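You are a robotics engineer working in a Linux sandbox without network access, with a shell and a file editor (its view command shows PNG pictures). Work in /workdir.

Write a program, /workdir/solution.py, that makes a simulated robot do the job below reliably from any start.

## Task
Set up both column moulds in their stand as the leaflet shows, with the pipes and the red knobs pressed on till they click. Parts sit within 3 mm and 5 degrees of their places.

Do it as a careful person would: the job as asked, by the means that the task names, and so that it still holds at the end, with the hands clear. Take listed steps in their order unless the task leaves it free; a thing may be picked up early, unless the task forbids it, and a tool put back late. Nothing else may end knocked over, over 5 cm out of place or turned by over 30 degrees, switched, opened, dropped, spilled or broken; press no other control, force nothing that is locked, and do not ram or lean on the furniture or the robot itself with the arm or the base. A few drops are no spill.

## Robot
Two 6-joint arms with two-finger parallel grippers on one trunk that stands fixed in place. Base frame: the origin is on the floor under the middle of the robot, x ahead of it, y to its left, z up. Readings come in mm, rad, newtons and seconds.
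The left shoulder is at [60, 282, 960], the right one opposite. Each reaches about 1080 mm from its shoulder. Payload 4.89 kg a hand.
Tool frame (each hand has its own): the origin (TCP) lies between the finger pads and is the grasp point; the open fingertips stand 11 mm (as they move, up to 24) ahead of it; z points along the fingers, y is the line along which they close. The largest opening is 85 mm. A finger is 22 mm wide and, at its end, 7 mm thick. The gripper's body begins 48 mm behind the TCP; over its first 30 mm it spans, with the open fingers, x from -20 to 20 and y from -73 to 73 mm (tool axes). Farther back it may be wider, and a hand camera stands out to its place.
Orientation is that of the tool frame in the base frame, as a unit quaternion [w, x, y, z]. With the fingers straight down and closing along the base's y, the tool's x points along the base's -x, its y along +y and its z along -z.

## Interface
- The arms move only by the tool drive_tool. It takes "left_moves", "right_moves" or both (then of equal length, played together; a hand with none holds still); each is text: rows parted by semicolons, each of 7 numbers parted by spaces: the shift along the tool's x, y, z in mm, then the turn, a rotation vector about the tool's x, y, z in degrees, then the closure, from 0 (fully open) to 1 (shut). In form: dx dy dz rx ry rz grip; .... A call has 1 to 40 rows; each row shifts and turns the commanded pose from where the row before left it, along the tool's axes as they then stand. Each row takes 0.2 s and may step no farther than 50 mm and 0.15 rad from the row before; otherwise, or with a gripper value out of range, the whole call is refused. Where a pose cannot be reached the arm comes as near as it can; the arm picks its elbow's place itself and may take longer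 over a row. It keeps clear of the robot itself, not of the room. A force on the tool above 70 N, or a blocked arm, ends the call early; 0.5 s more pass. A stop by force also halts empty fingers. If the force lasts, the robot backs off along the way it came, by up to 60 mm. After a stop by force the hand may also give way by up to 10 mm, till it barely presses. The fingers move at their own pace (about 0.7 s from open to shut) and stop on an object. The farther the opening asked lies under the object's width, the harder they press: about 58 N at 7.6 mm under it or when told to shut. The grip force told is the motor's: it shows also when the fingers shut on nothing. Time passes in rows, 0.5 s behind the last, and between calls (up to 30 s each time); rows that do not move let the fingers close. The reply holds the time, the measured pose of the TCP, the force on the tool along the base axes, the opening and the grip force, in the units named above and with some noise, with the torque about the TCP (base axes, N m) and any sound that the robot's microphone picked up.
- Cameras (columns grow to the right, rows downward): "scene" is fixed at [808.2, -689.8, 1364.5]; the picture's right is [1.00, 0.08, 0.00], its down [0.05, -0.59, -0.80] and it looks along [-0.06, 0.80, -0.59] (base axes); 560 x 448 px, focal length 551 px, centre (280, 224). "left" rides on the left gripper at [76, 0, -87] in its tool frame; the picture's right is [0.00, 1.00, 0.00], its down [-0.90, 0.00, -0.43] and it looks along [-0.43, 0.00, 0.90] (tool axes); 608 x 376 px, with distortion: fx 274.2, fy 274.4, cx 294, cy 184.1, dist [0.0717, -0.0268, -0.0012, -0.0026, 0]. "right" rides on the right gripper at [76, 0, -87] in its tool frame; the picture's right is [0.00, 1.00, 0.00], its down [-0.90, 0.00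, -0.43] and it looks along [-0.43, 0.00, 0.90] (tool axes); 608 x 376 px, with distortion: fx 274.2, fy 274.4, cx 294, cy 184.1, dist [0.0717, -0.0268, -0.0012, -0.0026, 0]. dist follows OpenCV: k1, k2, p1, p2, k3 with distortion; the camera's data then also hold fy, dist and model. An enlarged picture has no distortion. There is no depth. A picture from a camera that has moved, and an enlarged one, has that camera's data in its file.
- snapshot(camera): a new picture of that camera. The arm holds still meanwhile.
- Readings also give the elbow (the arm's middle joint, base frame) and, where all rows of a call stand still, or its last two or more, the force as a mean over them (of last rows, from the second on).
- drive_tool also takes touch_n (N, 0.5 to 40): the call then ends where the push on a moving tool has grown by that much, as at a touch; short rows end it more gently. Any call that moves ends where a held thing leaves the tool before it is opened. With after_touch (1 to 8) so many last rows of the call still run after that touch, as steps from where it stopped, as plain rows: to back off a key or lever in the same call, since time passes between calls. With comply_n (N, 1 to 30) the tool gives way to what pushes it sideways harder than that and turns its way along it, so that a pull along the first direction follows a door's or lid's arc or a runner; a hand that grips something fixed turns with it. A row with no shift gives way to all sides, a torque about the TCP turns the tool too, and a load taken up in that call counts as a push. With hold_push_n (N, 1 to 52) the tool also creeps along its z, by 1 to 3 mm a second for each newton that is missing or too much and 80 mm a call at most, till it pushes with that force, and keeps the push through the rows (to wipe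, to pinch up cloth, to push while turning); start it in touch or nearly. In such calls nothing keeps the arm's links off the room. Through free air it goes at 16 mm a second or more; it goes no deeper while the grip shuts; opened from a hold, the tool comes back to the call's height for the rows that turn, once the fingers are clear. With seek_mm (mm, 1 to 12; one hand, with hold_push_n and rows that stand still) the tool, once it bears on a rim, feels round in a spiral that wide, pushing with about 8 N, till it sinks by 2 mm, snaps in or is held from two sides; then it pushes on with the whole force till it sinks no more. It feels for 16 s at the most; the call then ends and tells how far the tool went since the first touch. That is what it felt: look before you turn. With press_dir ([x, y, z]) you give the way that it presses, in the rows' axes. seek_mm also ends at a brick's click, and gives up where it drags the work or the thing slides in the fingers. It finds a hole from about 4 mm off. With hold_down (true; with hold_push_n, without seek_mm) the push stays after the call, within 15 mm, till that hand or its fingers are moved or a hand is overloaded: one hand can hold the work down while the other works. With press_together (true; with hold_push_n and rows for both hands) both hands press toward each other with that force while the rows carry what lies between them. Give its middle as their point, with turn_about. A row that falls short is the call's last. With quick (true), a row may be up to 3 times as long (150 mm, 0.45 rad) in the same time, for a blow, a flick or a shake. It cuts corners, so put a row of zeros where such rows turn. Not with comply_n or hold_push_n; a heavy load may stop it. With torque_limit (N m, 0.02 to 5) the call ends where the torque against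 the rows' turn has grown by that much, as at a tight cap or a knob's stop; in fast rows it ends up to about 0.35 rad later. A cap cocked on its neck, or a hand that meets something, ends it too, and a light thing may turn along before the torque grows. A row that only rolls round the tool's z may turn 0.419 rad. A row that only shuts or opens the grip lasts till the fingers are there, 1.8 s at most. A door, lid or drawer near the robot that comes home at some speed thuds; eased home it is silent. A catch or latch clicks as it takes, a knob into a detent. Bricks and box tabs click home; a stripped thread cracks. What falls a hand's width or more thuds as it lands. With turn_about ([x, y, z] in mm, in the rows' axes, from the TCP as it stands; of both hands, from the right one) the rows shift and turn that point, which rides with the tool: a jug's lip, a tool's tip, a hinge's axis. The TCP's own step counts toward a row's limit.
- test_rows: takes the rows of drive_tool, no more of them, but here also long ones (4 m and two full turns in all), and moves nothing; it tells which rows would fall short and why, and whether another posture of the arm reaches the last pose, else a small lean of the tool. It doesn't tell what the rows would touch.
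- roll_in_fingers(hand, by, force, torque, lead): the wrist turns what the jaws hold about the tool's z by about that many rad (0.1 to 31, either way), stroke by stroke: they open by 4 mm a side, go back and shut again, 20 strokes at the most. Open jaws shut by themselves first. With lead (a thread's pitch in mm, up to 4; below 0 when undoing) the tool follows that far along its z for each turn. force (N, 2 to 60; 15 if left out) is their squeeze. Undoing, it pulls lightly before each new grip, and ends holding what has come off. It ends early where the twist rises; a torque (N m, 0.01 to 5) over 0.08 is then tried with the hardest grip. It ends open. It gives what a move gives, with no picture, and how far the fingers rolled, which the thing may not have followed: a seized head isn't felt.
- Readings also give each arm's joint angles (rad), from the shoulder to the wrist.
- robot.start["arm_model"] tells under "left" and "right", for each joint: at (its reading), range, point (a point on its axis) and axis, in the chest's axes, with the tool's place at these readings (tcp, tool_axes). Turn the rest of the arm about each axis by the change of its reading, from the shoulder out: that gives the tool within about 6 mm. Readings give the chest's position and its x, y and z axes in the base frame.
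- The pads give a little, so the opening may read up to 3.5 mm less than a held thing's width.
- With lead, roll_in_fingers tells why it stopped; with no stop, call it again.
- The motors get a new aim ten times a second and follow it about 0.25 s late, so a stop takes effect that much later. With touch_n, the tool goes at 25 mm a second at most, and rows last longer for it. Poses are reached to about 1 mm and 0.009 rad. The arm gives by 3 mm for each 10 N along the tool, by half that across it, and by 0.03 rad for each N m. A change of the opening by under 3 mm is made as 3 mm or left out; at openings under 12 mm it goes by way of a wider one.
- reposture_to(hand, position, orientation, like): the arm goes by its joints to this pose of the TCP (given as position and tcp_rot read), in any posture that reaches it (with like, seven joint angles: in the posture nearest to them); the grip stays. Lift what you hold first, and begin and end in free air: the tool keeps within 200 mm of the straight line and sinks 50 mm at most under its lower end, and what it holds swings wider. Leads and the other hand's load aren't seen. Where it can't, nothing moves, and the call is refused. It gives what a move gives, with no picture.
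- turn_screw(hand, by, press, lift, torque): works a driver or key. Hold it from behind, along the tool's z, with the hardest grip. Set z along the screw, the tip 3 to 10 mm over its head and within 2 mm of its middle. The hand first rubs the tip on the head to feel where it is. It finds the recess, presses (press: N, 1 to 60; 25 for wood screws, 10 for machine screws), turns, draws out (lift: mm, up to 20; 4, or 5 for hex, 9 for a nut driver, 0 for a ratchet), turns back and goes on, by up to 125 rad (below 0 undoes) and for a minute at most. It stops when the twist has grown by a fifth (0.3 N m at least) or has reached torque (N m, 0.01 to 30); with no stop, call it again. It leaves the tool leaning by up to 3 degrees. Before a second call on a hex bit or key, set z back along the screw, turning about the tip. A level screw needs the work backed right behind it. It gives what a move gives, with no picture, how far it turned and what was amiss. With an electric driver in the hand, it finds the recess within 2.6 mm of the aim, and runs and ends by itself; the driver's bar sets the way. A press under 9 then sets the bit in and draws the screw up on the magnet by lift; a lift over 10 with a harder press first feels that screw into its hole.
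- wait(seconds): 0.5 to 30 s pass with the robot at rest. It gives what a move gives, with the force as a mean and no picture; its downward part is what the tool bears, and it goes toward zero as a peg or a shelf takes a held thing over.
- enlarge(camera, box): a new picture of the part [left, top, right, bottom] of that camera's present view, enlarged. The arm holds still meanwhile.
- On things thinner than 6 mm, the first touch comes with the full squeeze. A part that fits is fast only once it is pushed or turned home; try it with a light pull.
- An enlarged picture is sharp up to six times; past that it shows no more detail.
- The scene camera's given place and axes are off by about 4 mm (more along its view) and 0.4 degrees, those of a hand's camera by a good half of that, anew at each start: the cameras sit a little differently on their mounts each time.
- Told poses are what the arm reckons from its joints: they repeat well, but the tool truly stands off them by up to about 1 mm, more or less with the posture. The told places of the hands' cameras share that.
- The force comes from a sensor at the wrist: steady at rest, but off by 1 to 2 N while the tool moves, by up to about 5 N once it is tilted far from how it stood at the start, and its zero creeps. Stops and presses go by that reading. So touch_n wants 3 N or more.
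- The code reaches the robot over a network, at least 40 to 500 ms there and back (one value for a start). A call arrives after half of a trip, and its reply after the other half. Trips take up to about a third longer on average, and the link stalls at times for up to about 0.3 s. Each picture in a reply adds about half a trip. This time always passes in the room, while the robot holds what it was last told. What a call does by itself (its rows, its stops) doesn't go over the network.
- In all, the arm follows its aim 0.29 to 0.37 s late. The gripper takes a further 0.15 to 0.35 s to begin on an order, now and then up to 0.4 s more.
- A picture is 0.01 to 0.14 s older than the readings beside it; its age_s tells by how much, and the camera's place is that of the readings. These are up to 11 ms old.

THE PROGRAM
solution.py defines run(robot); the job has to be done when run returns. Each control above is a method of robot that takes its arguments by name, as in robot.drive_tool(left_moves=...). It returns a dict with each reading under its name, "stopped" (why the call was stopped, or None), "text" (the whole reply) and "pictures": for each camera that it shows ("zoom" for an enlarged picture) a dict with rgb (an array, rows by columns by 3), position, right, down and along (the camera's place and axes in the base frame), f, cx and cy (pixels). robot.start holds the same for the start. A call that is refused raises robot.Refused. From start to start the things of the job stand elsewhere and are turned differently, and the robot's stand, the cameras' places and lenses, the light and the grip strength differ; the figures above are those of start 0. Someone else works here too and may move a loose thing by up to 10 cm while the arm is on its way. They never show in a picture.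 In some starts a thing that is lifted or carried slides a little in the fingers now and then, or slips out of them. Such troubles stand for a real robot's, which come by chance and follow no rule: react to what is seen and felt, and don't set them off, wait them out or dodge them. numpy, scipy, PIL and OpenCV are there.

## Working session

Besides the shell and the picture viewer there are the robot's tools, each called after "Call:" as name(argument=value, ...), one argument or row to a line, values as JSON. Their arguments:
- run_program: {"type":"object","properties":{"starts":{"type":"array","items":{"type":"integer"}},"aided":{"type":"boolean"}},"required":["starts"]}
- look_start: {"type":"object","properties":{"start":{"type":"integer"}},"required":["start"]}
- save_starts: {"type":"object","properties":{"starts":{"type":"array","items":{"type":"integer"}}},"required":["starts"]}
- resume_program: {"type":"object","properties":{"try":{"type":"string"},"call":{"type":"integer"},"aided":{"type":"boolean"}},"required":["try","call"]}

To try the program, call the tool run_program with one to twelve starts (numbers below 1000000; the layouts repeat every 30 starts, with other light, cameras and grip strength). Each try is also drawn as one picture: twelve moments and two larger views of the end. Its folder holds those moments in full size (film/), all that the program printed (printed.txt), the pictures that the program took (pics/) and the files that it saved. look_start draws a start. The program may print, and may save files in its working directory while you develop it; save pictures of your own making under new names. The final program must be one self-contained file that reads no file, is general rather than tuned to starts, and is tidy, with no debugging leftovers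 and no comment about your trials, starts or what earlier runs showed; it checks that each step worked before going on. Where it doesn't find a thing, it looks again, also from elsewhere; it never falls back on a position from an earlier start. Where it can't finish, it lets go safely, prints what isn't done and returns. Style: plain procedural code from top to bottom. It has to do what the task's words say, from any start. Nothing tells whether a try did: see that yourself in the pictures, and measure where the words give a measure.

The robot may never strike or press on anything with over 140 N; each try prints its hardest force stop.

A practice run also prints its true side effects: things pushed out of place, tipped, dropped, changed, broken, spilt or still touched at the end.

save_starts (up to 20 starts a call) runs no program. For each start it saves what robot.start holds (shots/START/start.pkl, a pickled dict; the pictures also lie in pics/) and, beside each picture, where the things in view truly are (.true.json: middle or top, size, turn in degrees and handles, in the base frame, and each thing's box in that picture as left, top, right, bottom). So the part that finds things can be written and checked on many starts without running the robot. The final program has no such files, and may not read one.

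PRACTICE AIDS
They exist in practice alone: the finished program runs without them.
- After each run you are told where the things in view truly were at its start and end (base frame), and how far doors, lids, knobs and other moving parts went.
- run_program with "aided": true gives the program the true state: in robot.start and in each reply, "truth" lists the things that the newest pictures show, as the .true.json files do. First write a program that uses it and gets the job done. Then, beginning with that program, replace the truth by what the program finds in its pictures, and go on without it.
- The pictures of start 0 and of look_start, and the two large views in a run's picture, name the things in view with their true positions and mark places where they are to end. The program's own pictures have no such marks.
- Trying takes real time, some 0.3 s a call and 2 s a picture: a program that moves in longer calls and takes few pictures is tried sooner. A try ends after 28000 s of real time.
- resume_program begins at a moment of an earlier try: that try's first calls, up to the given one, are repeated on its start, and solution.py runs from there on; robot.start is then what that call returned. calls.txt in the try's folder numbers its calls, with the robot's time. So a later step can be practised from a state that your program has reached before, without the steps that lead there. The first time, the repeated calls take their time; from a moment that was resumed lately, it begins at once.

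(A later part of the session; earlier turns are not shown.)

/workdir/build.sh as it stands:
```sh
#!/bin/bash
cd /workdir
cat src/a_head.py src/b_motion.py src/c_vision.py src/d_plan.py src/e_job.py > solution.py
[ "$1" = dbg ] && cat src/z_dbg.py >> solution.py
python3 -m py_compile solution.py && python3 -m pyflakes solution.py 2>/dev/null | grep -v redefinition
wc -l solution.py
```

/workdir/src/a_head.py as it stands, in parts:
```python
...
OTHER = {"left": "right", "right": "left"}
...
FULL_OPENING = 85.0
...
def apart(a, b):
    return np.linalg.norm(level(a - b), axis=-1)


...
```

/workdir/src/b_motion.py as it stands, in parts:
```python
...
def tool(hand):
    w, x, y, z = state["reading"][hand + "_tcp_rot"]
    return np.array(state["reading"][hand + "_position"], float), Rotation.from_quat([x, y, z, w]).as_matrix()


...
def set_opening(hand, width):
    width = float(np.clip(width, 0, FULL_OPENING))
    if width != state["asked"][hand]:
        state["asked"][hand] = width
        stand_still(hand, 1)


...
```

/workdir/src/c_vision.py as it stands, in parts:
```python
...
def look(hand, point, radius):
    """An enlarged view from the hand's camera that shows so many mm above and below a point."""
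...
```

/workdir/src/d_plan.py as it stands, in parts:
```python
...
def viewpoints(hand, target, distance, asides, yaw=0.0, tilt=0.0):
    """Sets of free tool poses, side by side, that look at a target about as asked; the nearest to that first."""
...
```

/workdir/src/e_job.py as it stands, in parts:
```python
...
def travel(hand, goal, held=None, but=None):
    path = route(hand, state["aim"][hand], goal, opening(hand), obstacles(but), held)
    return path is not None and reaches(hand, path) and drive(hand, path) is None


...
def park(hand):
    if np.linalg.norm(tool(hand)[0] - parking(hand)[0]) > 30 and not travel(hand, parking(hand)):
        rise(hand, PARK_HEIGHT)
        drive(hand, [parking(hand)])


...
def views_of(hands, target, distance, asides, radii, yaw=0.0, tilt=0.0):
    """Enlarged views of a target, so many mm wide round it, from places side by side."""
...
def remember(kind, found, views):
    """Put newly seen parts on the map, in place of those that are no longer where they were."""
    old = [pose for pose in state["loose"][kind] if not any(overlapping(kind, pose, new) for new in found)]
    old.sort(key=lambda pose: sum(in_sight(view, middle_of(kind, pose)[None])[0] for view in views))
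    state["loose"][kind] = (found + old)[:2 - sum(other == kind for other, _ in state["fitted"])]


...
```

```bash
cd /workdir && cat src/d_plan.py
```

```text
# ---------------------------------------------------------------- what stands where

def hole(column):
    return to_base(state["stand"], [(column - 0.5) * HOLE_APART, 0, 0])


def seat(kind, column):
    return hole(column) + SEAT[kind] * UP, np.eye(3)


def fitted(kind, column):
    """A part in a mould is kept in the stand's frame, since it moves with the stand."""
    return chained(state["stand"], state["fitted"][kind, column])


def fitted_parts(but=None):
    return [(kind, fitted(kind, column)) for kind, column in state["fitted"] if (kind, column) != but]


def part_cloud(kind, slack=0.0):
    rings = []
    for low, high in zip(PROFILE[kind], PROFILE[kind][1:]):
        count = int(np.hypot(*np.subtract(high, low)) / 6) + 1
        for radius, height in np.linspace(low, high, count, endpoint=False):
            rings.append(circle(max(radius - slack, 0), int(radius * 1.2) + 1) + height * UP)
    return np.vstack(rings)


def sheet(corner, first, second, spacing):
    a, b = np.meshgrid(*(np.linspace(0, 1, int(np.linalg.norm(side) / spacing) + 2) for side in (first, second)))
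    return corner + np.outer(a, first) + np.outer(b, second)


def obstacles(but=None, slack=0.0):
    """Points on all that the hand must not meet. Loose parts are made thinner by the slack."""
    clouds = [state["boards"]] + [to_base(pose, part_cloud(kind)) for kind, pose in fitted_parts()]
    clouds += [to_base(pose, part_cloud(kind, slack)) for kind in ORDER for pose in state["loose"][kind] if pose is not but]
    if state["stand"] is not None:
        x, y = np.add(STAND_HALF, 5)
        clouds.append(to_base(state["stand"], sheet([-x, -y, -1.5], [2 * x, 0, 0], [0, 2 * y, 0], 6)))
    if state["leaflet"] is not None:
        ridge = 2 * LEAFLET_HALF[0] * (turn([0, -np.radians(LEAFLET_SLOPE), 0])[:, 0]) + 6 * UP
        half = LEAFLET_HALF[1] + 4
        for foot in (np.array([-4.0, 0, 0]), np.array([LEAFLET_DEPTH + 4, 0, 0])):
            clouds.append(to_base(state["leaflet"], sheet(foot - [0, half, 0], ridge - foot, [0, 2 * half, 0], 10)))
    return np.vstack(clouds)


def blocked(hand, pose, width, cloud, margin, held=None):
    """Whether a tool pose is out of reach, or the arm, the hand or a held (kind, pose) would meet something."""
    arm = posture(hand, pose)
    if arm is None or abs(arm[1]) > ROLL_LIMIT:
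        return True
    spheres, boxes = arm[0], gripper_boxes(width)
    ends = to_base(pose, corners(boxes))
    if ends[:2, :, 2].min() < state["table"] + 1.2 or ends[4:, :, 2].min() < state["table"] + BOARD + 6:
        return True
    body = np.vstack([ends.reshape(-1, 3), spheres[:3, :3] - np.outer(spheres[:3, 3], [1, 0, 0])])
    if ((body[:, 0] < TRUNK_FRONT) & (abs(body[:, 1]) < TRUNK_HALF_WIDTH)).any():
        return True
    for *centre, radius in spheres[spheres[:, 2] - spheres[:, 3] < cloud[:, 2].max(initial=state["table"]) + 20]:
        if centre[2] - radius < state["table"] + 20 or (((cloud - centre) ** 2).sum(1) < (radius + 12) ** 2).any():
            return True
    near = to_local(pose, cloud[((cloud - pose[0]) ** 2).sum(1) < 260 ** 2])
    at_hand = near[(abs(near[:, 0]) < 125) & (abs(near[:, 1]) < 100) & (near[:, 2] < 45)][:, None]
    room = margin + 4.0 * (np.arange(len(boxes)) > 3)[:, None]
    if ((at_hand > boxes[:, 0] - room) & (at_hand < boxes[:, 1] + room)).all(2).any():
        return True
    if held is None:
        return False
    local = to_local(held[1], near)
    return lowest(held[0], chained(pose, held[1])) < state["table"] + BOARD + margin or any(
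        ((np.hypot(local[:, 0], local[:, 1]) < radius + margin) & (abs(local[:, 2] - (low + high) / 2) < (high - low) / 2 + margin)).any()
        for radius, low, high in CORES[held[0]])


# ---------------------------------------------------------------- planning

def leg_is_free(hand, a, b, width, cloud, held):
    poses = [a] + steps_between(a, b, 16.0, 0.1)
    if any(blocked(hand, pose, width, cloud, 10.0, held) for pose in poses[1:]):
        return False
    rolls = [arm[1] for pose in poses if (arm := posture(hand, pose))]
    return np.abs(np.diff(rolls)).max(initial=0) < 90


def route(hand, start, goal, width, cloud, held=None):
    """Poses that lead to a goal: straight there, or up, across as low as is free, and down."""
    if leg_is_free(hand, start, goal, width, cloud, held):
        return [goal]
    rolls = [arm[1] for pose in (start, goal) if (arm := posture(hand, pose))] or [0.0]
    middle = np.maximum((start[0] + goal[0]) / 2, [380, -1000, 0])
    wanted = min((fingers_down(yaw) for yaw in range(0, 360, 15)),
                 key=lambda rotation: abs((posture(hand, (middle, rotation)) or (0, 999))[1] - np.mean(rolls)))
    for height in min(start[0][2], goal[0][2]) + np.array([0, 30, 60, 90, 130, 170, 220, 280, 340]):
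        up, down = (at_height(pose, max(height, pose[0][2])) for pose in (start, goal))
        for via in ([], [at_height((middle, wanted), max(up[0][2], down[0][2]))]):
            path = [up] + via + [down]
            if all(leg_is_free(hand, a, b, width, cloud, held) for a, b in zip(path, path[1:])):
                return path + [goal]
    return None


def viewpoints(hand, target, distance, asides, yaw=0.0, tilt=0.0):
    """Sets of free tool poses, side by side, that look at a target about as asked; the nearest to that first."""
    cloud, ahead = obstacles(), heading_of(target - state["shoulder"][hand] * [1, 0.3, 1])
    changes = [(abs(more_yaw) / 30 + abs(more_tilt) / 12 + farther / 40, more_yaw, more_tilt, farther)
               for more_yaw in range(-150, 181, 30) for more_tilt in (0, 13, -13, 26, -26) for farther in (0, 50, 110, 200)]
    for _, more_yaw, more_tilt, farther in sorted(changes):
        rotation = fingers_down(ahead + yaw + more_yaw, tilt + more_tilt)
        middle = target - rotation @ ((distance + farther) * AIM + CAMERA_AT)
        poses = [(middle + aside * rotation[:, 1], rotation) for aside in asides]
        if not any(blocked(hand, pose, FULL_OPENING, cloud, 15.0) for pose in poses):
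            yield poses


def grasps(kind, part):
    """Ways to grip a part across its axis, as (cost, hand, tool pose, name of the hold), the best first."""
    axis, found = part[1][:, 2], []
    ends = [(part[0], axis)] + [(to_base(part, LENGTH[kind] * UP), -axis)] * (kind == "pipe")
    for foot, axis in ends:
        frame = foot, spin(heading_of(axis)) @ turn([0, np.radians(angle(axis, UP)), 0])
        for slant in range(-140, 141, 5):
            for around in range(0, 360, 15):
                rotation = frame[1] @ state["turns"][around, slant]
                lean, sideways = np.degrees(np.arccos(min(-rotation[2, 2], 1))), abs(rotation[2, 1])
                if lean > 56 or sideways > 0.45:
                    continue
                cost = (lean / 25) ** 2 + (slant / 25) ** 2 + 4 * sideways + 2 * max(-rotation[2, 0], 0)
                for rank, (height, reach) in enumerate(GRIPS[kind]):
                    pose = to_base(frame, height * UP) + (reach - tip_lead(WIDTH[kind])) * rotation[:, 2], rotation
                    for hand in HANDS:
                        outward = unit(level(foot - state["shoulder"][hand]))
                        effort = apart(foot, state["shoulder"][hand]) / 150 + 0.5 * rotation[:, 0] @ outward
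                        found.append((cost + 1.5 * rank + effort, hand, pose, frame, (hand, slant, rank)))
    return sorted(found, key=lambda grasp: grasp[0])


def wide_enough(hand, kind, pose, cloud, gaps):
    """The widest opening, with one of these gaps at each pad, at which the hand is free in a pose; or None."""
    if not blocked(hand, pose, WIDTH[kind], cloud, 2.0):
        for gap in gaps:
            if not blocked(hand, pose, WIDTH[kind] + 2 * gap, cloud, 2.0):
                return WIDTH[kind] + 2 * gap
    return None


def placing(hand, kind, held, goal, cloud, hover):
    """The tool's pose and opening for letting a held part go at a goal, turned about the vertical as suits."""
    options = []
    for yaw in range(0, 360, 15):
        part = moved(kind, goal, np.array([0, 0, 0, 0, 0, np.radians(yaw)]))
        pose = chained(part, inverse(held))
        if arm := posture(hand, pose):
            options.append((abs(arm[1]) / 90 + 3 * sideways_share(hand, pose), yaw, pose))
    for gaps in ([9.0], [6.0, 4.0]):
        for _, _, pose in sorted(options, key=lambda option: option[:2]):
            width = wide_enough(hand, kind, pose, cloud, gaps)
            if width and not blocked(hand, shifted(pose, hover * UP), width, cloud, 4.0):
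                yield pose, width


def sideways_share(hand, pose):
    """Near 1 where the fingers point across the arm's plane, which is where the wrist locks."""
    return float(pose[1][:, 2] @ np.cross(UP, unit(level(pose[0] - state["shoulder"][hand])))) ** 2


def hover_height(kind):
    """How far over its seat a held part waits, so that the camera sees past it to where it goes."""
    return {"cup": 110.0, "pipe": 60.0, "rod": 160.0, "lid": 150.0, "knob": 62.0}[kind]


def free_spots(kind):
    """Places on the bare mat where a part can be put down, the handiest first."""
    spots, cloud = state["mat"], obstacles()[::3]
    handy = 0.6 * level(state["stand"][0]) + [120, 0, 0]
    spots = spots[np.argsort(apart(spots, handy))][:400]
    return [spot for spot in spots if apart(cloud, spot).min() > RADIUS[kind] + 45][::6][:5]


def resting_goals(kind, part):
    """Poses in which a part can be put down to be gripped anew: upright, or lying if it is upside down."""
    rotations = [np.eye(3)] + [turn([0, side * np.pi / 2, 0]) for side in (1, -1) if part[1][2, 2] < -0.3 and kind != "pipe"]
    goals = [(level(spot) - level(rotation[:, 2]) * LENGTH[kind] / 2, rotation) for rotation in rotations for spot in free_spots(kind)]
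    return [at_height(goal, state["table"] - lowest(kind, goal)) for goal in goals]


def put_plans(hand, kind, held, goals, hover, cloud):
    """Ways to put a held part at one of some goals with the tool level from side to side and not too slanted."""
    steepest = 0.2 if goals[0][0][2] > state["table"] + 100 else 0.55
    for goal in goals:
        for roll in range(0, 360, 15):
            rolled = goal[0], goal[1] @ spin(roll)
            rotation = rolled[1] @ held[1].T
            if abs(rotation[2, 1]) < 0.12 and -rotation[2, 2] > steepest:
                yield from placing(hand, kind, held, rolled, cloud, hover)
                if goal[1][2, 2] > 0.9:
                    break


def plans(kind, part, goals, hover, slack):
    """Ways to take a part and bring it to one of some goals, the best first."""
    cloud, puts, own = obstacles(part, slack), {}, part_cloud(kind)
    for cost, hand, pose, frame, hold in grasps(kind, part):
        held = relative(pose, frame)
        if puts.get(hold, True) is None or not (width := wide_enough(hand, kind, pose, cloud, (9.0, 6.0, 4.0))):
            continue
        if any(blocked(hand, shifted(pose, -back * pose[1][:, 2]), width, cloud, 2.0) for back in (15, 30, APPROACH)):
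            continue
        if hold not in puts:
            palm, points = gripper_boxes(WIDTH[kind])[8:], to_base(held, own)[:, None]
            fouls = ((points > palm[:, 0] - 5) & (points < palm[:, 1] + 5)).all(2).any()
            puts[hold] = None if fouls else next(put_plans(hand, kind, held, goals, hover, cloud), None)
        if puts[hold]:
            yield {"cost": cost, "hand": hand, "kind": kind, "part": part, "grasp": pose, "width": width, "held": held,
                   "put": puts[hold][0], "release": puts[hold][1], "hover": hover}
```

```bash
cd /workdir && cat src/e_job.py src/z_dbg.py
```

```text
# ---------------------------------------------------------------- going and looking

def travel(hand, goal, held=None, but=None):
    path = route(hand, state["aim"][hand], goal, opening(hand), obstacles(but), held)
    return path is not None and reaches(hand, path) and drive(hand, path) is None


def parking(hand):
    return np.array([420.0, SIDE[hand] * 520, PARK_HEIGHT]), fingers_down()


def park(hand):
    if np.linalg.norm(tool(hand)[0] - parking(hand)[0]) > 30 and not travel(hand, parking(hand)):
        rise(hand, PARK_HEIGHT)
        drive(hand, [parking(hand)])


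def hands_for(point):
    return sorted(HANDS, key=lambda hand: apart(point, state["shoulder"][hand]))


def views_of(hands, target, distance, asides, radii, yaw=0.0, tilt=0.0):
    """Enlarged views of a target, so many mm wide round it, from places side by side."""
    for hand in hands:
        for poses, _ in zip(viewpoints(hand, target, distance, asides, yaw, tilt), range(6)):
            park(OTHER[hand])
            set_opening(hand, FULL_OPENING)
            views = []
            for pose in sorted(poses, key=lambda pose: apart(pose[0], tool(hand)[0])):
                if not travel(hand, pose):
                    break
                views += [look(hand, target, radius) for radius in radii]
            else:
                return views
    return []


def remember(kind, found, views):
    """Put newly seen parts on the map, in place of those that are no longer where they were."""
    old = [pose for pose in state["loose"][kind] if not any(overlapping(kind, pose, new) for new in found)]
    old.sort(key=lambda pose: sum(in_sight(view, middle_of(kind, pose)[None])[0] for view in views))
    state["loose"][kind] = (found + old)[:2 - sum(other == kind for other, _ in state["fitted"])]


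def cells(views, kind, height, middle, half, cell, clearance):
    """The points of a level plane that look like a kind of surface for so many mm all round."""
    like, eyes, corner = ground_map(views, kind, height, middle, half, cell)
    inner = cv2.distanceTransform(((like > 0.5) & (eyes > 0.5)).astype(np.uint8), cv2.DIST_L2, 3) * cell > clearance
    rows, columns = np.nonzero(inner)
    return corner + cell * np.stack([columns, rows, 0 * rows], 1)


def overview(middle):
    """High views of the table round a point, from both hands."""
    views = []
    for hand in HANDS:
        own = []
        for ahead, aside in ((-80, 270), (180, 270), (180, 70), (-80, 70)):
            target = middle + [ahead, SIDE[hand] * aside, 0]
            if views_of([hand], target, 540, [0], []) is not None and apart(tool(hand)[0], target) < 450:
                own += [look(hand, target + side * 200 * tool(hand)[1][:, 1], 205) for side in (1, -1)]
        if own and hand not in state["judged"]:
            state["cast"][hand] = colour_cast(own)
            state["judged"].add(hand)
        views += own
    return views


def get_bearings():
    """Find the stand, the leaflet and the parts, and learn how the cameras sit."""
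    scene = state["robot"].start["pictures"]["scene"]
    middle = scene["position"] + np.asarray(scene["along"]) * (NOMINAL_TABLE - scene["position"][2]) / scene["along"][2]
    views = []
    for shift in ([0, 0, 0], [200, 0, 0], [0, 250, 0], [0, -250, 0]):
        views += overview(np.clip(middle + shift, [360, -250, 0], [750, 250, 2000]))
        state["stand"] = find_stand(views, middle, 600)
        if state["stand"] is not None:
            break
    else:
        return False
    state["leaflet"] = find_leaflet(views)
    for kind in ORDER:
        remember(kind, find_parts(kind, views, state["stand"][0], 640), views)
    for hand in HANDS[::-1]:
        own = [view for view in views if view["hand"] == hand]
        own += views_of([hand], state["stand"][0], 330, [-110, 110], [105])
        for yaw, tilt in ((-70, -5), (0, 25), (70, -5)):
            own += views_of([hand], state["stand"][0], 200, [0], [90], yaw, tilt)
        calibrate(hand, own)
    state["mat"] = cells(views, "mat", state["table"], state["stand"][0], 400, 10, 45)
    return True


def survey(kind, target):
    """Look closely round a point, bring the map up to date, and return the parts of a kind seen there."""
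    close = {"rod": 110, "pipe": 85}.get(kind, RADIUS[kind] + 25)
    views = views_of(hands_for(target), target, 340, [-90, 90], [135, close])
    wanted = []
    if views:
        for other in ORDER[ORDER.index(kind):]:
            found = find_parts(other, views, target, 220)
            remember(other, found, views)
            wanted += [pose for pose in found if other == kind and any(pose is known for known in state["loose"][kind])]
        state["boards"] = cells(views, "wood", state["table"] + BOARD, target, 110, 4, 0) - 1.0 * UP
    return wanted


def examine(kind, part):
    """A part's pose as close views show it now, or None if it is not near where the map has it."""
    for _ in range(3):
        target = middle_of(kind, part)
        found = survey(kind, target)
        if not found:
            return None
        part = min(found, key=lambda pose: apart(middle_of(kind, pose), target))
        if apart(middle_of(kind, part), target) < 20:
            break
    return part


def search_table(kind):
    """Look all over the table, outward from where such a part was last known, till one turns up."""
    last = middle_of(kind, state["loose"][kind][0]) if state["loose"][kind] else state["stand"][0]
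    spots = [np.array([x, y, state["table"]]) for x in range(280, 1000, 200) for y in range(-520, 700, 240)]
    for spot in sorted(spots, key=lambda spot: apart(spot, last))[:16]:
        views = views_of(hands_for(spot), spot, 440, [-100, 100], [170])
        if views and (found := find_parts(kind, views, spot, 280)):
            remember(kind, found, views)
            return True
    return False


def track_stand(views, covers):
    """Bring the stand's pose up to date; False if it is not near where it was."""
    pose, support = fit("stand", state["stand"], views, freedom([3, 3, 0.3], [0, 0, 1.5]), 5, covers)
    if support > 0.4:
        state["stand"] = pose
    return support > 0.4


def refind_stand(hands):
    for distance in (440, 560):
        views = views_of(hands, state["stand"][0], distance, [-90, 90], [0.4 * distance])
        pose = find_stand(views, state["stand"][0], 220) if views else None
        if pose is not None:
            flipped = pose[1][:, 0] @ state["stand"][1][:, 0] < 0
            state["stand"] = at_height((pose[0], pose[1] @ spin(180 * flipped)), state["stand"][0][2])
            return True
    return False


def track_part(kind, column, views, covers, play):
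    spread = freedom([play, play, 0.3], [0.5, 0.5, 0.1])
    pose, support = fit(kind, fitted(kind, column), views, spread, 3, fitted_parts((kind, column)) + covers)
    if support > 0.4:
        state["fitted"][kind, column] = relative(state["stand"], pose)


def is_seated(hand, kind, column):
    """Look whether a part sits in its place in a mould, and note it on the map either way."""
    state["fitted"][kind, column] = relative(state["stand"], seat(kind, column))
    for yaw in (0, 60, -60):
        top = seat(kind, column)[0] + (LENGTH[kind] - 10) * UP
        views = views_of([hand, OTHER[hand]], top, 270, [-90, 90], [140, 55], yaw)
        if not views or not track_stand(views[::2], fitted_parts()):
            refind_stand([hand, OTHER[hand]])
            continue
        pose, support = fit(kind, seat(kind, column), views[1::2], freedom([2, 2, 3], [3, 3, 0.1]), 6, fitted_parts((kind, column)))
        off = middle_of(kind, pose) - middle_of(kind, seat(kind, column))
        if support > 0.4 and np.hypot(*off[:2]) < 3.5 and abs(off[2]) < 2.5 and angle(pose[1][:, 2], UP) < 4:
            state["fitted"][kind, column] = relative(state["stand"], pose)
            if kind == "lid":
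                track_part("rod", column, views[1::2], [], 2.0)
            return True
    del state["fitted"][kind, column]
    return False


# ---------------------------------------------------------------- handling

def choose(kind, part, goals, hover, slack):
    """The best plan for a part that the arm can really follow."""
    for plan, _ in zip(plans(kind, part, goals, hover, slack), range(12)):
        hand, grasp, cloud = plan["hand"], plan["grasp"], obstacles(part, slack)
        before = shifted(grasp, -APPROACH * grasp[1][:, 2])
        there = route(hand, state["aim"][hand], before, plan["width"], obstacles())
        onward = route(hand, grasp, shifted(plan["put"], hover * UP), WIDTH[kind], cloud, (kind, plan["held"]))
        park(OTHER[hand])
        if there and onward and reaches(hand, there + [grasp] + onward + [plan["put"]]):
            return plan
    return None


def holding(hand, kind):
    return WIDTH[kind] - min(4.5, WIDTH[kind] / 2) < opening(hand) < WIDTH[kind] + 3


def back_off(hand, width):
    """Open the fingers and lift them clear of what they held."""
    set_opening(hand, width)
    rise(hand, tool(hand)[0][2] + 70)


def pick(plan):
    hand, kind, part, grasp = plan["hand"], plan["kind"], plan["part"], plan["grasp"]
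    if not travel(hand, shifted(grasp, -APPROACH * grasp[1][:, 2])):
        return False
    view = look(hand, middle_of(kind, part), RADIUS[kind] + LENGTH[kind] / 3 + 20)
    seen = fit(kind, part, [view], freedom([3, 3, 0.4], [0.3, 0.3, 0.3]), 6)[0]
    shift = level(seen[0] - part[0])
    if merit(kind, seen, [view]) < SURE[kind] - 0.1 or np.linalg.norm(shift) > 7:
        return False
    set_opening(hand, plan["width"])
    grasp = shifted(grasp, shift)
    drive(hand, [shifted(grasp, -back * grasp[1][:, 2]) for back in (APPROACH - 5, 0)], step=4, touch_n=6)
    if np.linalg.norm(tool(hand)[0] - grasp[0]) < 3.5:
        set_opening(hand, WIDTH[kind] - 9)
        if holding(hand, kind):
            plan["held"] = relative(tool(hand), chained(grasp, plan["held"]))
            plan["held"][0][1] -= to_base(plan["held"], GRIPS[kind][0][0] * UP)[1]
            state["loose"][kind] = [pose for pose in state["loose"][kind] if pose is not part]
            return True
    back_off(hand, plan["width"])
    return False


def lose(plan):
    """Note that the part is no longer in the hand, but somewhere below it."""
    hand, kind = plan["hand"], plan["kind"]
    below = chained(tool(hand), plan["held"])
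    state["loose"][kind].insert(0, attitudes(kind, middle_of(kind, below), None)[0])
    back_off(hand, plan["release"])


def carry(plan):
    """Bring the held part to hover over where it is to be put."""
    hand, kind = plan["hand"], plan["kind"]
    goal = shifted(plan["put"], plan["hover"] * UP)
    for _ in range(2):
        arrived = travel(hand, goal, (kind, plan["held"]))
        if arrived or not holding(hand, kind):
            break
    return arrived and holding(hand, kind)


def measure_held(plan, views):
    """See how the part lies in the fingers now."""
    hand, kind = plan["hand"], plan["kind"]
    pose, now = chained(tool(hand), plan["held"]), tool(hand)
    spread = freedom([3, 1.2, 4], [0.7, 4, 0.7], now[1])
    for reach, width in ((5, 1), (12, 2.5)):
        seen = fit(kind, pose, views, spread * width, reach)[0]
        if merit(kind, seen, views) > SURE[kind]:
            plan["held"] = relative(now, seen)
            return True
    return False


def upright_at(plan, foot):
    """The tool's pose in which the held part stands upright with its foot at a point."""
    rotation = tool(plan["hand"])[1]
    rotation = swing(rotation @ plan["held"][1][:, 2], UP) @ rotation
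    return foot - rotation @ plan["held"][0], rotation


def way_in(kind, column):
    """The points that a part's foot passes, from just over the opening down to a little under its seat."""
    under = {"pipe": "cup", "rod": "pipe", "lid": "pipe", "knob": "rod"}.get(kind)
    centre = to_base(fitted(under, column), LENGTH[under] * UP) if under else hole(column)
    bottom = level(centre) + seat(kind, column)[0][2] * UP
    points = [bottom + (ENTRY[kind] + 5) * UP, bottom - 3 * UP]
    if kind == "lid":
        tip = to_base(fitted("rod", column), LENGTH["rod"] * UP)
        points = [tip + 5 * UP, tip - 14 * UP] + points
    return points


def insert(plan, column):
    """Lower the hovering part into its mould, after a look at both. True once it is in and let go."""
    hand, kind = plan["hand"], plan["kind"]
    for nudge in ((0, 0), (0, 0), (1.2, 0), (-1.2, 0), (0, 1.2), (0, -1.2)):
        if not carry(plan):
            return False
        part, mouth = chained(tool(hand), plan["held"]), way_in(kind, column)[0]
        wide = look(hand, state["stand"][0], 120)
        close = look(hand, mouth, RADIUS[kind] + 18)
        own = look(hand, to_base(part, min(LENGTH[kind] / 2, 40) * UP), RADIUS[kind] + min(LENGTH[kind] / 4, 20) + 8)
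        measure_held(plan, [own])
        covers = [(kind, chained(tool(hand), plan["held"]))]
        if not track_stand([wide, close], covers + fitted_parts()):
            return False
        for under in {"pipe": ["cup"], "rod": ["pipe"], "lid": ["pipe", "rod"], "knob": ["rod"]}.get(kind, []):
            track_part(under, column, [close], covers, 0.8)
        aside = level(tool(hand)[1][:, 1])
        path = [upright_at(plan, foot + nudge[0] * np.cross(aside, UP) + nudge[1] * aside) for foot in way_in(kind, column)]
        drive(hand, [at_height(path[0], tool(hand)[0][2]), shifted(path[0], 10 * UP)], step=20)
        settle(hand, path[0])
        if holding(hand, kind):
            drive(hand, path[1:], step=2.5, touch_n=4)
        if not holding(hand, kind):
            return False
        if tool(hand)[0][2] - path[-1][0][2] - 3 < {"pipe": 12, "rod": 12, "knob": 6}.get(kind, 3):
            back_off(hand, plan["release"])
            return True
        rise(hand, plan["put"][0][2] + plan["hover"])
    return False


def put_down(plan):
    """Set the hovering part down on the mat."""
    hand, kind = plan["hand"], plan["kind"]
    drive(hand, [shifted(plan["put"], -8 * UP)], step=2.5, touch_n=4)
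    state["loose"][kind].insert(0, chained(tool(hand), plan["held"]))
    back_off(hand, plan["release"])


def give_up(plan):
    """Get a part that could not be placed out of the hand: onto free mat, or else straight down."""
    hand, kind = plan["hand"], plan["kind"]
    if not holding(hand, kind):
        return lose(plan)
    goals = resting_goals(kind, chained(tool(hand), plan["held"]))
    puts = put_plans(hand, kind, plan["held"], goals, 30.0, obstacles()) if goals else []
    for (plan["put"], plan["release"]), _ in zip(puts, range(6)):
        plan["hover"] = 30.0
        if carry(plan):
            return put_down(plan)
        if not holding(hand, kind):
            return lose(plan)
    plan["put"] = shifted(tool(hand), (state["table"] - lowest(kind, chained(tool(hand), plan["held"]))) * UP)
    return put_down(plan)


def press(hand, kind, column, forces):
    """Push a part home with the fingertips on its top, harder each time, till a click is heard."""
    width, heard = {"cup": 49.0, "pipe": 41.0, "lid": 42.0, "knob": 3.0}[kind], state["clicks"]
    top = level(way_in(kind, column)[-1]) + (seat(kind, column)[0][2] + LENGTH[kind] + tip_lead(width)) * UP
    cloud = obstacles()
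    state["fitted"][kind, column] = relative(state["stand"], seat(kind, column))
    for hand in (hand, OTHER[hand]):
        poses = [(top, fingers_down(yaw)) for yaw in range(0, 360, 15)]
        poses = [pose for pose in poses if not any(blocked(hand, shifted(pose, up * UP), width, cloud, 2.0) for up in (2, 30))]
        for pose in sorted(poses, key=lambda pose: angle(pose[1][:, 0], tool(hand)[1][:, 0]))[:4]:
            park(OTHER[hand])
            if travel(hand, shifted(pose, 30 * UP)):
                set_opening(hand, width)
                settle(hand, shifted(pose, 16 * UP))
                touched = drive(hand, [shifted(pose, -7 * UP)], step=1.5, touch_n=5)
                for force in forces:
                    if touched and state["clicks"] == heard:
                        stand_still(hand, 10, hold_push_n=force)
                state["aim"][hand] = tool(hand)[0], pose[1]
                rise(hand, top[2] + 50)
                del state["fitted"][kind, column]
                return
    del state["fitted"][kind, column]


def next_plan(kind, column):
    """Look at a loose part of a kind and plan its way: into the mould if a grip allows it, else onto the mat."""
    for part in sorted(state["loose"][kind], key=lambda part: ease(kind, part, column)):
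        part = examine(kind, part)
        if part is None:
            continue
        for slack in (0.0, 5.0):
            if plan := choose(kind, part, [seat(kind, column)], hover_height(kind), slack):
                return plan, True
            if (goals := resting_goals(kind, part)) and (plan := choose(kind, part, goals, 30.0, slack)):
                return plan, False
    return None, False


def ease(kind, part, column):
    return next(plans(kind, part, [seat(kind, column)], hover_height(kind), 0.0), {"cost": 99.0})["cost"]


def fit_part(kind, column):
    """Put a part of a kind in its place in a mould. True once it is seen there, and has clicked if it should."""
    for _ in range(12):
        plan, direct = next_plan(kind, column)
        if plan is None:
            if not search_table(kind):
                return False
            continue
        if not pick(plan):
            continue
        hand, heard = plan["hand"], state["clicks"]
        if not direct and carry(plan):
            put_down(plan)
            continue
        if not direct or not insert(plan, column):
            give_up(plan)
            if direct:
                refind_stand(hands_for(state["stand"][0]))
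            continue
        for again in (False, True):
            if kind in ("pipe", "knob") and state["clicks"] == heard:
                press(hand, kind, column, (20, 35, 50))
            elif again and kind != "rod":
                press(hand, kind, column, (12,))
            if is_seated(hand, kind, column):
                if kind not in ("pipe", "knob") or state["clicks"] > heard:
                    return True
                del state["fitted"][kind, column]
        state["loose"][kind].insert(0, seat(kind, column))
    return False


def run(robot):
    state.update(robot=robot, reading=robot.start, clicks=0, table=NOMINAL_TABLE, stand=None, leaflet=None, fitted={},
                 loose={kind: [] for kind in ORDER}, boards=np.zeros((0, 3)), judged=set())
    state["turns"] = {(around, slant): fingers_down(around, slant) for around in range(0, 360, 15) for slant in range(-140, 141, 5)}
    for key in ("aim", "asked", "cast", "mount", "shoulder"):
        state[key] = {}
    for hand in HANDS:
        state["aim"][hand], state["asked"][hand] = tool(hand), FULL_OPENING
        state["cast"][hand], state["mount"][hand] = 0.0, np.zeros(6)
        state["shoulder"][hand] = np.add(robot.start["chest position"], robot.start["arm_model"][hand]["point"][0])
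        rise(hand, PARK_HEIGHT)
    for hand in HANDS:
        park(hand)

    steps = []
    if get_bearings():
        far_first = sorted((0, 1), key=lambda column: -hole(column)[0])
        steps = [(kind, column) for kind in ORDER for column in far_first]
        while steps and fit_part(*steps[0]):
            steps.pop(0)
        if steps:
            print("Not done:", ", ".join(f"{kind} of mould {column + 1}" for kind, column in steps))
        else:
            print("Both moulds are set up.")
    else:
        print("Not done: the stand was not found, so no part is fitted.")
    for hand in HANDS:
        park(hand)


# ---------------------------------------------------------------- debugging (practice only)
import pickle, time, traceback, copy
LOG = {"views": [], "fits": []}
_depth = [0]


def _fmt(v):
    if isinstance(v, tuple) and len(v) == 2 and isinstance(v[1], np.ndarray) and v[1].shape == (3, 3):
        return f"<{v[0].round(1).tolist()} z{v[1][:, 2].round(2).tolist()}>".replace(", ", ",")
    if isinstance(v, np.ndarray):
        return str(v.round(1).tolist()).replace(", ", ",") if v.size < 7 else "arr"
        if "grasp" in v:
            h = v["held"]
            return f"plan({v['hand']} {v['kind']} c{v['cost']:.1f} w{v['width']} g{_fmt(v['grasp'])} held{_fmt(h)} put{_fmt(v['put'])})"
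        return f"v{v['id']}" if "id" in v else "dict"
    if isinstance(v, (list, tuple)):
        return "[" + ",".join(_fmt(x) for x in v[:6]) + "]"
    if isinstance(v, (float, np.floating)):
        return f"{v:.2f}"
    return str(v)[:70]


def _trace(name, args=True):
    f = globals()[name]

    def g(*a, **k):
        t0 = time.process_time()
        _depth[0] += 1
        try:
            r = f(*a, **k)
        finally:
            _depth[0] -= 1
        shown = ",".join(_fmt(x) for x in a) if args is True else ",".join(_fmt(a[i]) for i in args)
        print(f"{state['reading']['time']:.0f} " + " " * _depth[0] + f"{name}({shown}) -> {_fmt(r)} [{time.process_time() - t0:.0f}s]")
        return r
    globals()[name] = g


_look, _fit, _drive, _note, _run, _reaches, _merit, _route = look, fit, drive, note, run, reaches, merit, route
_quiet = [0]


def look(hand, point, radius):
    v = _look(hand, point, radius)
    v["id"] = len(LOG["views"])
    LOG["views"].append({k: (x.astype(np.uint8) if k == "rgb" else x) for k, x in v.items()})
    return v


def _snap():
    return copy.deepcopy({k: state[k] for k in ("mount", "cast", "leaflet", "table", "stand", "fitted", "loose", "shoulder")})


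def fit(kind, pose, views, spread, reach, covers=()):
    r = _fit(kind, pose, views, spread, reach, covers)
    who = traceback.extract_stack(limit=2)[0].name
    if who not in ("best_attitude", "calibrate", "find_stand"):
        LOG["fits"].append(dict(who=who, kind=kind, pose=pose, views=[v["id"] for v in views], spread=spread, reach=reach, covers=covers, out=r, state=_snap()))
        m = _merit(kind, r[0], views, covers) if kind in ORDER else 0
        print(f"      #{len(LOG['fits']) - 1} {who} {kind} {_fmt(views)} at {_fmt(r[0][0])} d{_fmt(middle_of(kind, r[0]) - middle_of(kind, pose))} a{angle(r[0][1][:, 2], pose[1][:, 2]):.1f} sup {r[1]:.2f} merit {m:.2f}")
    return r


def drive(hand, path, step=42.0, **options):
    r = _drive(hand, path, step, **options)
    if r or options:
        print(f"      drive {hand} {options} at {_fmt(tool(hand)[0])} off {_fmt(tool(hand)[0] - path[-1][0])} F{state['reading'][hand + '_force']} op {opening(hand)} {str(r)[:60]}")
    return r


def reaches(hand, path):
    r = _reaches(hand, path)
    if not r:
        print("      NOREACH", _fmt(path[-1]), state["robot"].test_rows(**{hand + "_moves": ";".join(rows_for(hand, path, 1000.0, 1.0, 0)[:40])})["text"][:170])
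    return r


def route(hand, start, goal, width, cloud, held=None):
    r = _route(hand, start, goal, width, cloud, held)
    if r is None:
        print("      NOROUTE", hand, _fmt(start), _fmt(goal))
    return r


def note(reply):
    for line in reply["text"].split("\n"):
        if line.startswith("heard"):
            print("      ", reply["time"], line)
    return _note(reply)


_find_parts = find_parts


def find_parts(kind, views, middle, half):
    r = _find_parts(kind, views, middle, half)
    LOG.setdefault("finds", []).append(dict(kind=kind, views=[v["id"] for v in views], middle=middle, half=half, out=r, state=_snap()))
    return r


for _n, _a in dict(find_stand=[], find_leaflet=[], calibrate=[0], get_bearings=[], survey=True, search_table=True, refind_stand=[], is_seated=True,
                   choose=[0, 3, 4], pick=[], lose=[], carry=[], measure_held=[0], insert=[], put_down=[], give_up=[], press=True, fit_part=True).items():
    _trace(_n, _a)


def run(robot):
    try:
        _run(robot)
    finally:
        LOG["state"] = _snap()
        pickle.dump(LOG, open("log.pkl", "wb"))
        open("trace.txt", "w").write("\n".join(_lines))
        _print(f"cpu {time.process_time():.0f}s", _lines[-1][:200], "|", " ".join(sorted({l.split("(")[0].split()[-1] + "!" for l in _lines if "-> False" in l or "lose(" in l})))


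_lines, _print = [], print


def print(*a):
    _lines.append(" ".join(str(x) for x in a))
```

```bash
cd /workdir && python3 - <<'E'
import re
p='src/d_plan.py'; s=open(p).read()
s=s.replace("lean, sideways = np.degrees(np.arccos(min(-rotation[2, 2], 1))), abs(rotation[2, 1])","lean, sideways = np.degrees(np.arccos(np.clip(-rotation[2, 2], -1, 1))), abs(rotation[2, 1])")
open(p,'w').write(s)
p='src/e_job.py'; s=open(p).read()
old=s[s.index("def views_of("):s.index("def remember(")]
new='''def views_of(hands, target, distance, asides, radii, yaw=0.0, tilt=0.0, pans=(0,)):
    """Enlarged views of a target, so many mm wide round it, from places side by side."""
    for hand in hands:
        for poses, _ in zip(viewpoints(hand, target, distance, asides, yaw, tilt), range(6)):
            park(OTHER[hand])
            set_opening(hand, FULL_OPENING)
            views = []
            for pose in sorted(poses, key=lambda pose: apart(pose[0], tool(hand)[0])):
                if not travel(hand, pose):
                    break
                views += [look(hand, target + pan * pose[1][:, 1], radius) for radius in radii for pan in pans]
            else:
                return views
    return []


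'''
s=s.replace(old,new)
s=s.replace('''            if views_of([hand], target, 540, [0], []) is not None and apart(tool(hand)[0], target) < 450:
                own += [look(hand, target + side * 200 * tool(hand)[1][:, 1], 205) for side in (1, -1)]
''','''            own += views_of([hand], target, 540, [0], [205], pans=(200, -200))
''')
open(p,'w').write(s)
E
./build.sh dbg
```

```text
1565 solution.py
```

Call:
run_program(
  starts=[5],
)

```text
start 5: the program ran to its end; ended at 575 s after 471 calls; force stops 0; side effects: none; picture: runs/015_start5/film.png
truly, at the start (base frame, mm): column stand middle [453.0, -20.0, 750.0], turned 172.0 degrees; end cup middle [330.0, 322.0, 761.0], turned -92.0 degrees; pull rod middle [472.0, -183.0, 826.0], turned -101.0 degrees; guide lid middle [400.0, -232.0, 758.0], turned 84.0 degrees; end cup middle [308.0, 234.0, 761.0], turned 0.0 degrees; pull rod middle [459.0, -326.0, 826.0], turned -107.0 degrees; guide lid middle [369.0, -324.0, 758.0], turned 148.0 degrees; column pipe middle [411.0, 297.0, 774.0], turned -54.0 degrees; pull knob middle [321.0, -201.0, 760.0], turned -158.0 degrees; column pipe middle [416.0, 209.0, 774.0], turned 134.0 degrees; pull knob middle [293.0, -276.0, 760.0], turned 73.0 degrees; column mould leaflet middle [723.0, 19.0, 873.0], turned -89.0 degrees; face cloth middle [561.0, -557.0, 760.0], its own corners [[581.0, -483.0, 745.0], [505.0, -546.0, 743.0], [539.0, -700.0, 743.0], [658.0, -496.0, 745.0]], 35% lying open; rod board middle [392.0, -252.0, 744.0], turned -107.0 degrees; pipe board middle [380.0, 268.0, 744.0], turned -92.0 degrees
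truly, at the end (base frame, mm): column stand middle [453.0, -20.0, 750.0], turned 172.0 degrees; end cup middle [402.0, -12.0, 760.0], turned -123.0 degrees; pull rod middle [531.0, -89.0, 763.0], turned -32.0 degrees; guide lid middle [400.0, -232.0, 758.0], turned 84.0 degrees; end cup middle [505.0, -27.0, 760.0], turned -10.0 degrees; pull rod middle [506.0, -26.0, 829.0], turned -86.0 degrees; guide lid middle [369.0, -324.0, 758.0], turned 148.0 degrees; column pipe middle [505.0, -27.0, 807.0], turned 101.0 degrees; pull knob middle [321.0, -201.0, 760.0], turned -158.0 degrees; column pipe middle [402.0, -12.0, 807.0], turned 57.0 degrees; pull knob middle [293.0, -276.0, 760.0], turned 73.0 degrees; face cloth middle [561.0, -557.0, 760.0], its own corners [[581.0, -483.0, 745.0], [505.0, -546.0, 743.0], [539.0, -700.0, 743.0], [658.0, -496.0, 745.0]], 35% lying open
cpu 144s Not done: rod of mould 2, lid of mould 1, lid of mould 2, knob of mould 1, knob of mould 2 | carry! fit_part! insert! lose!
```

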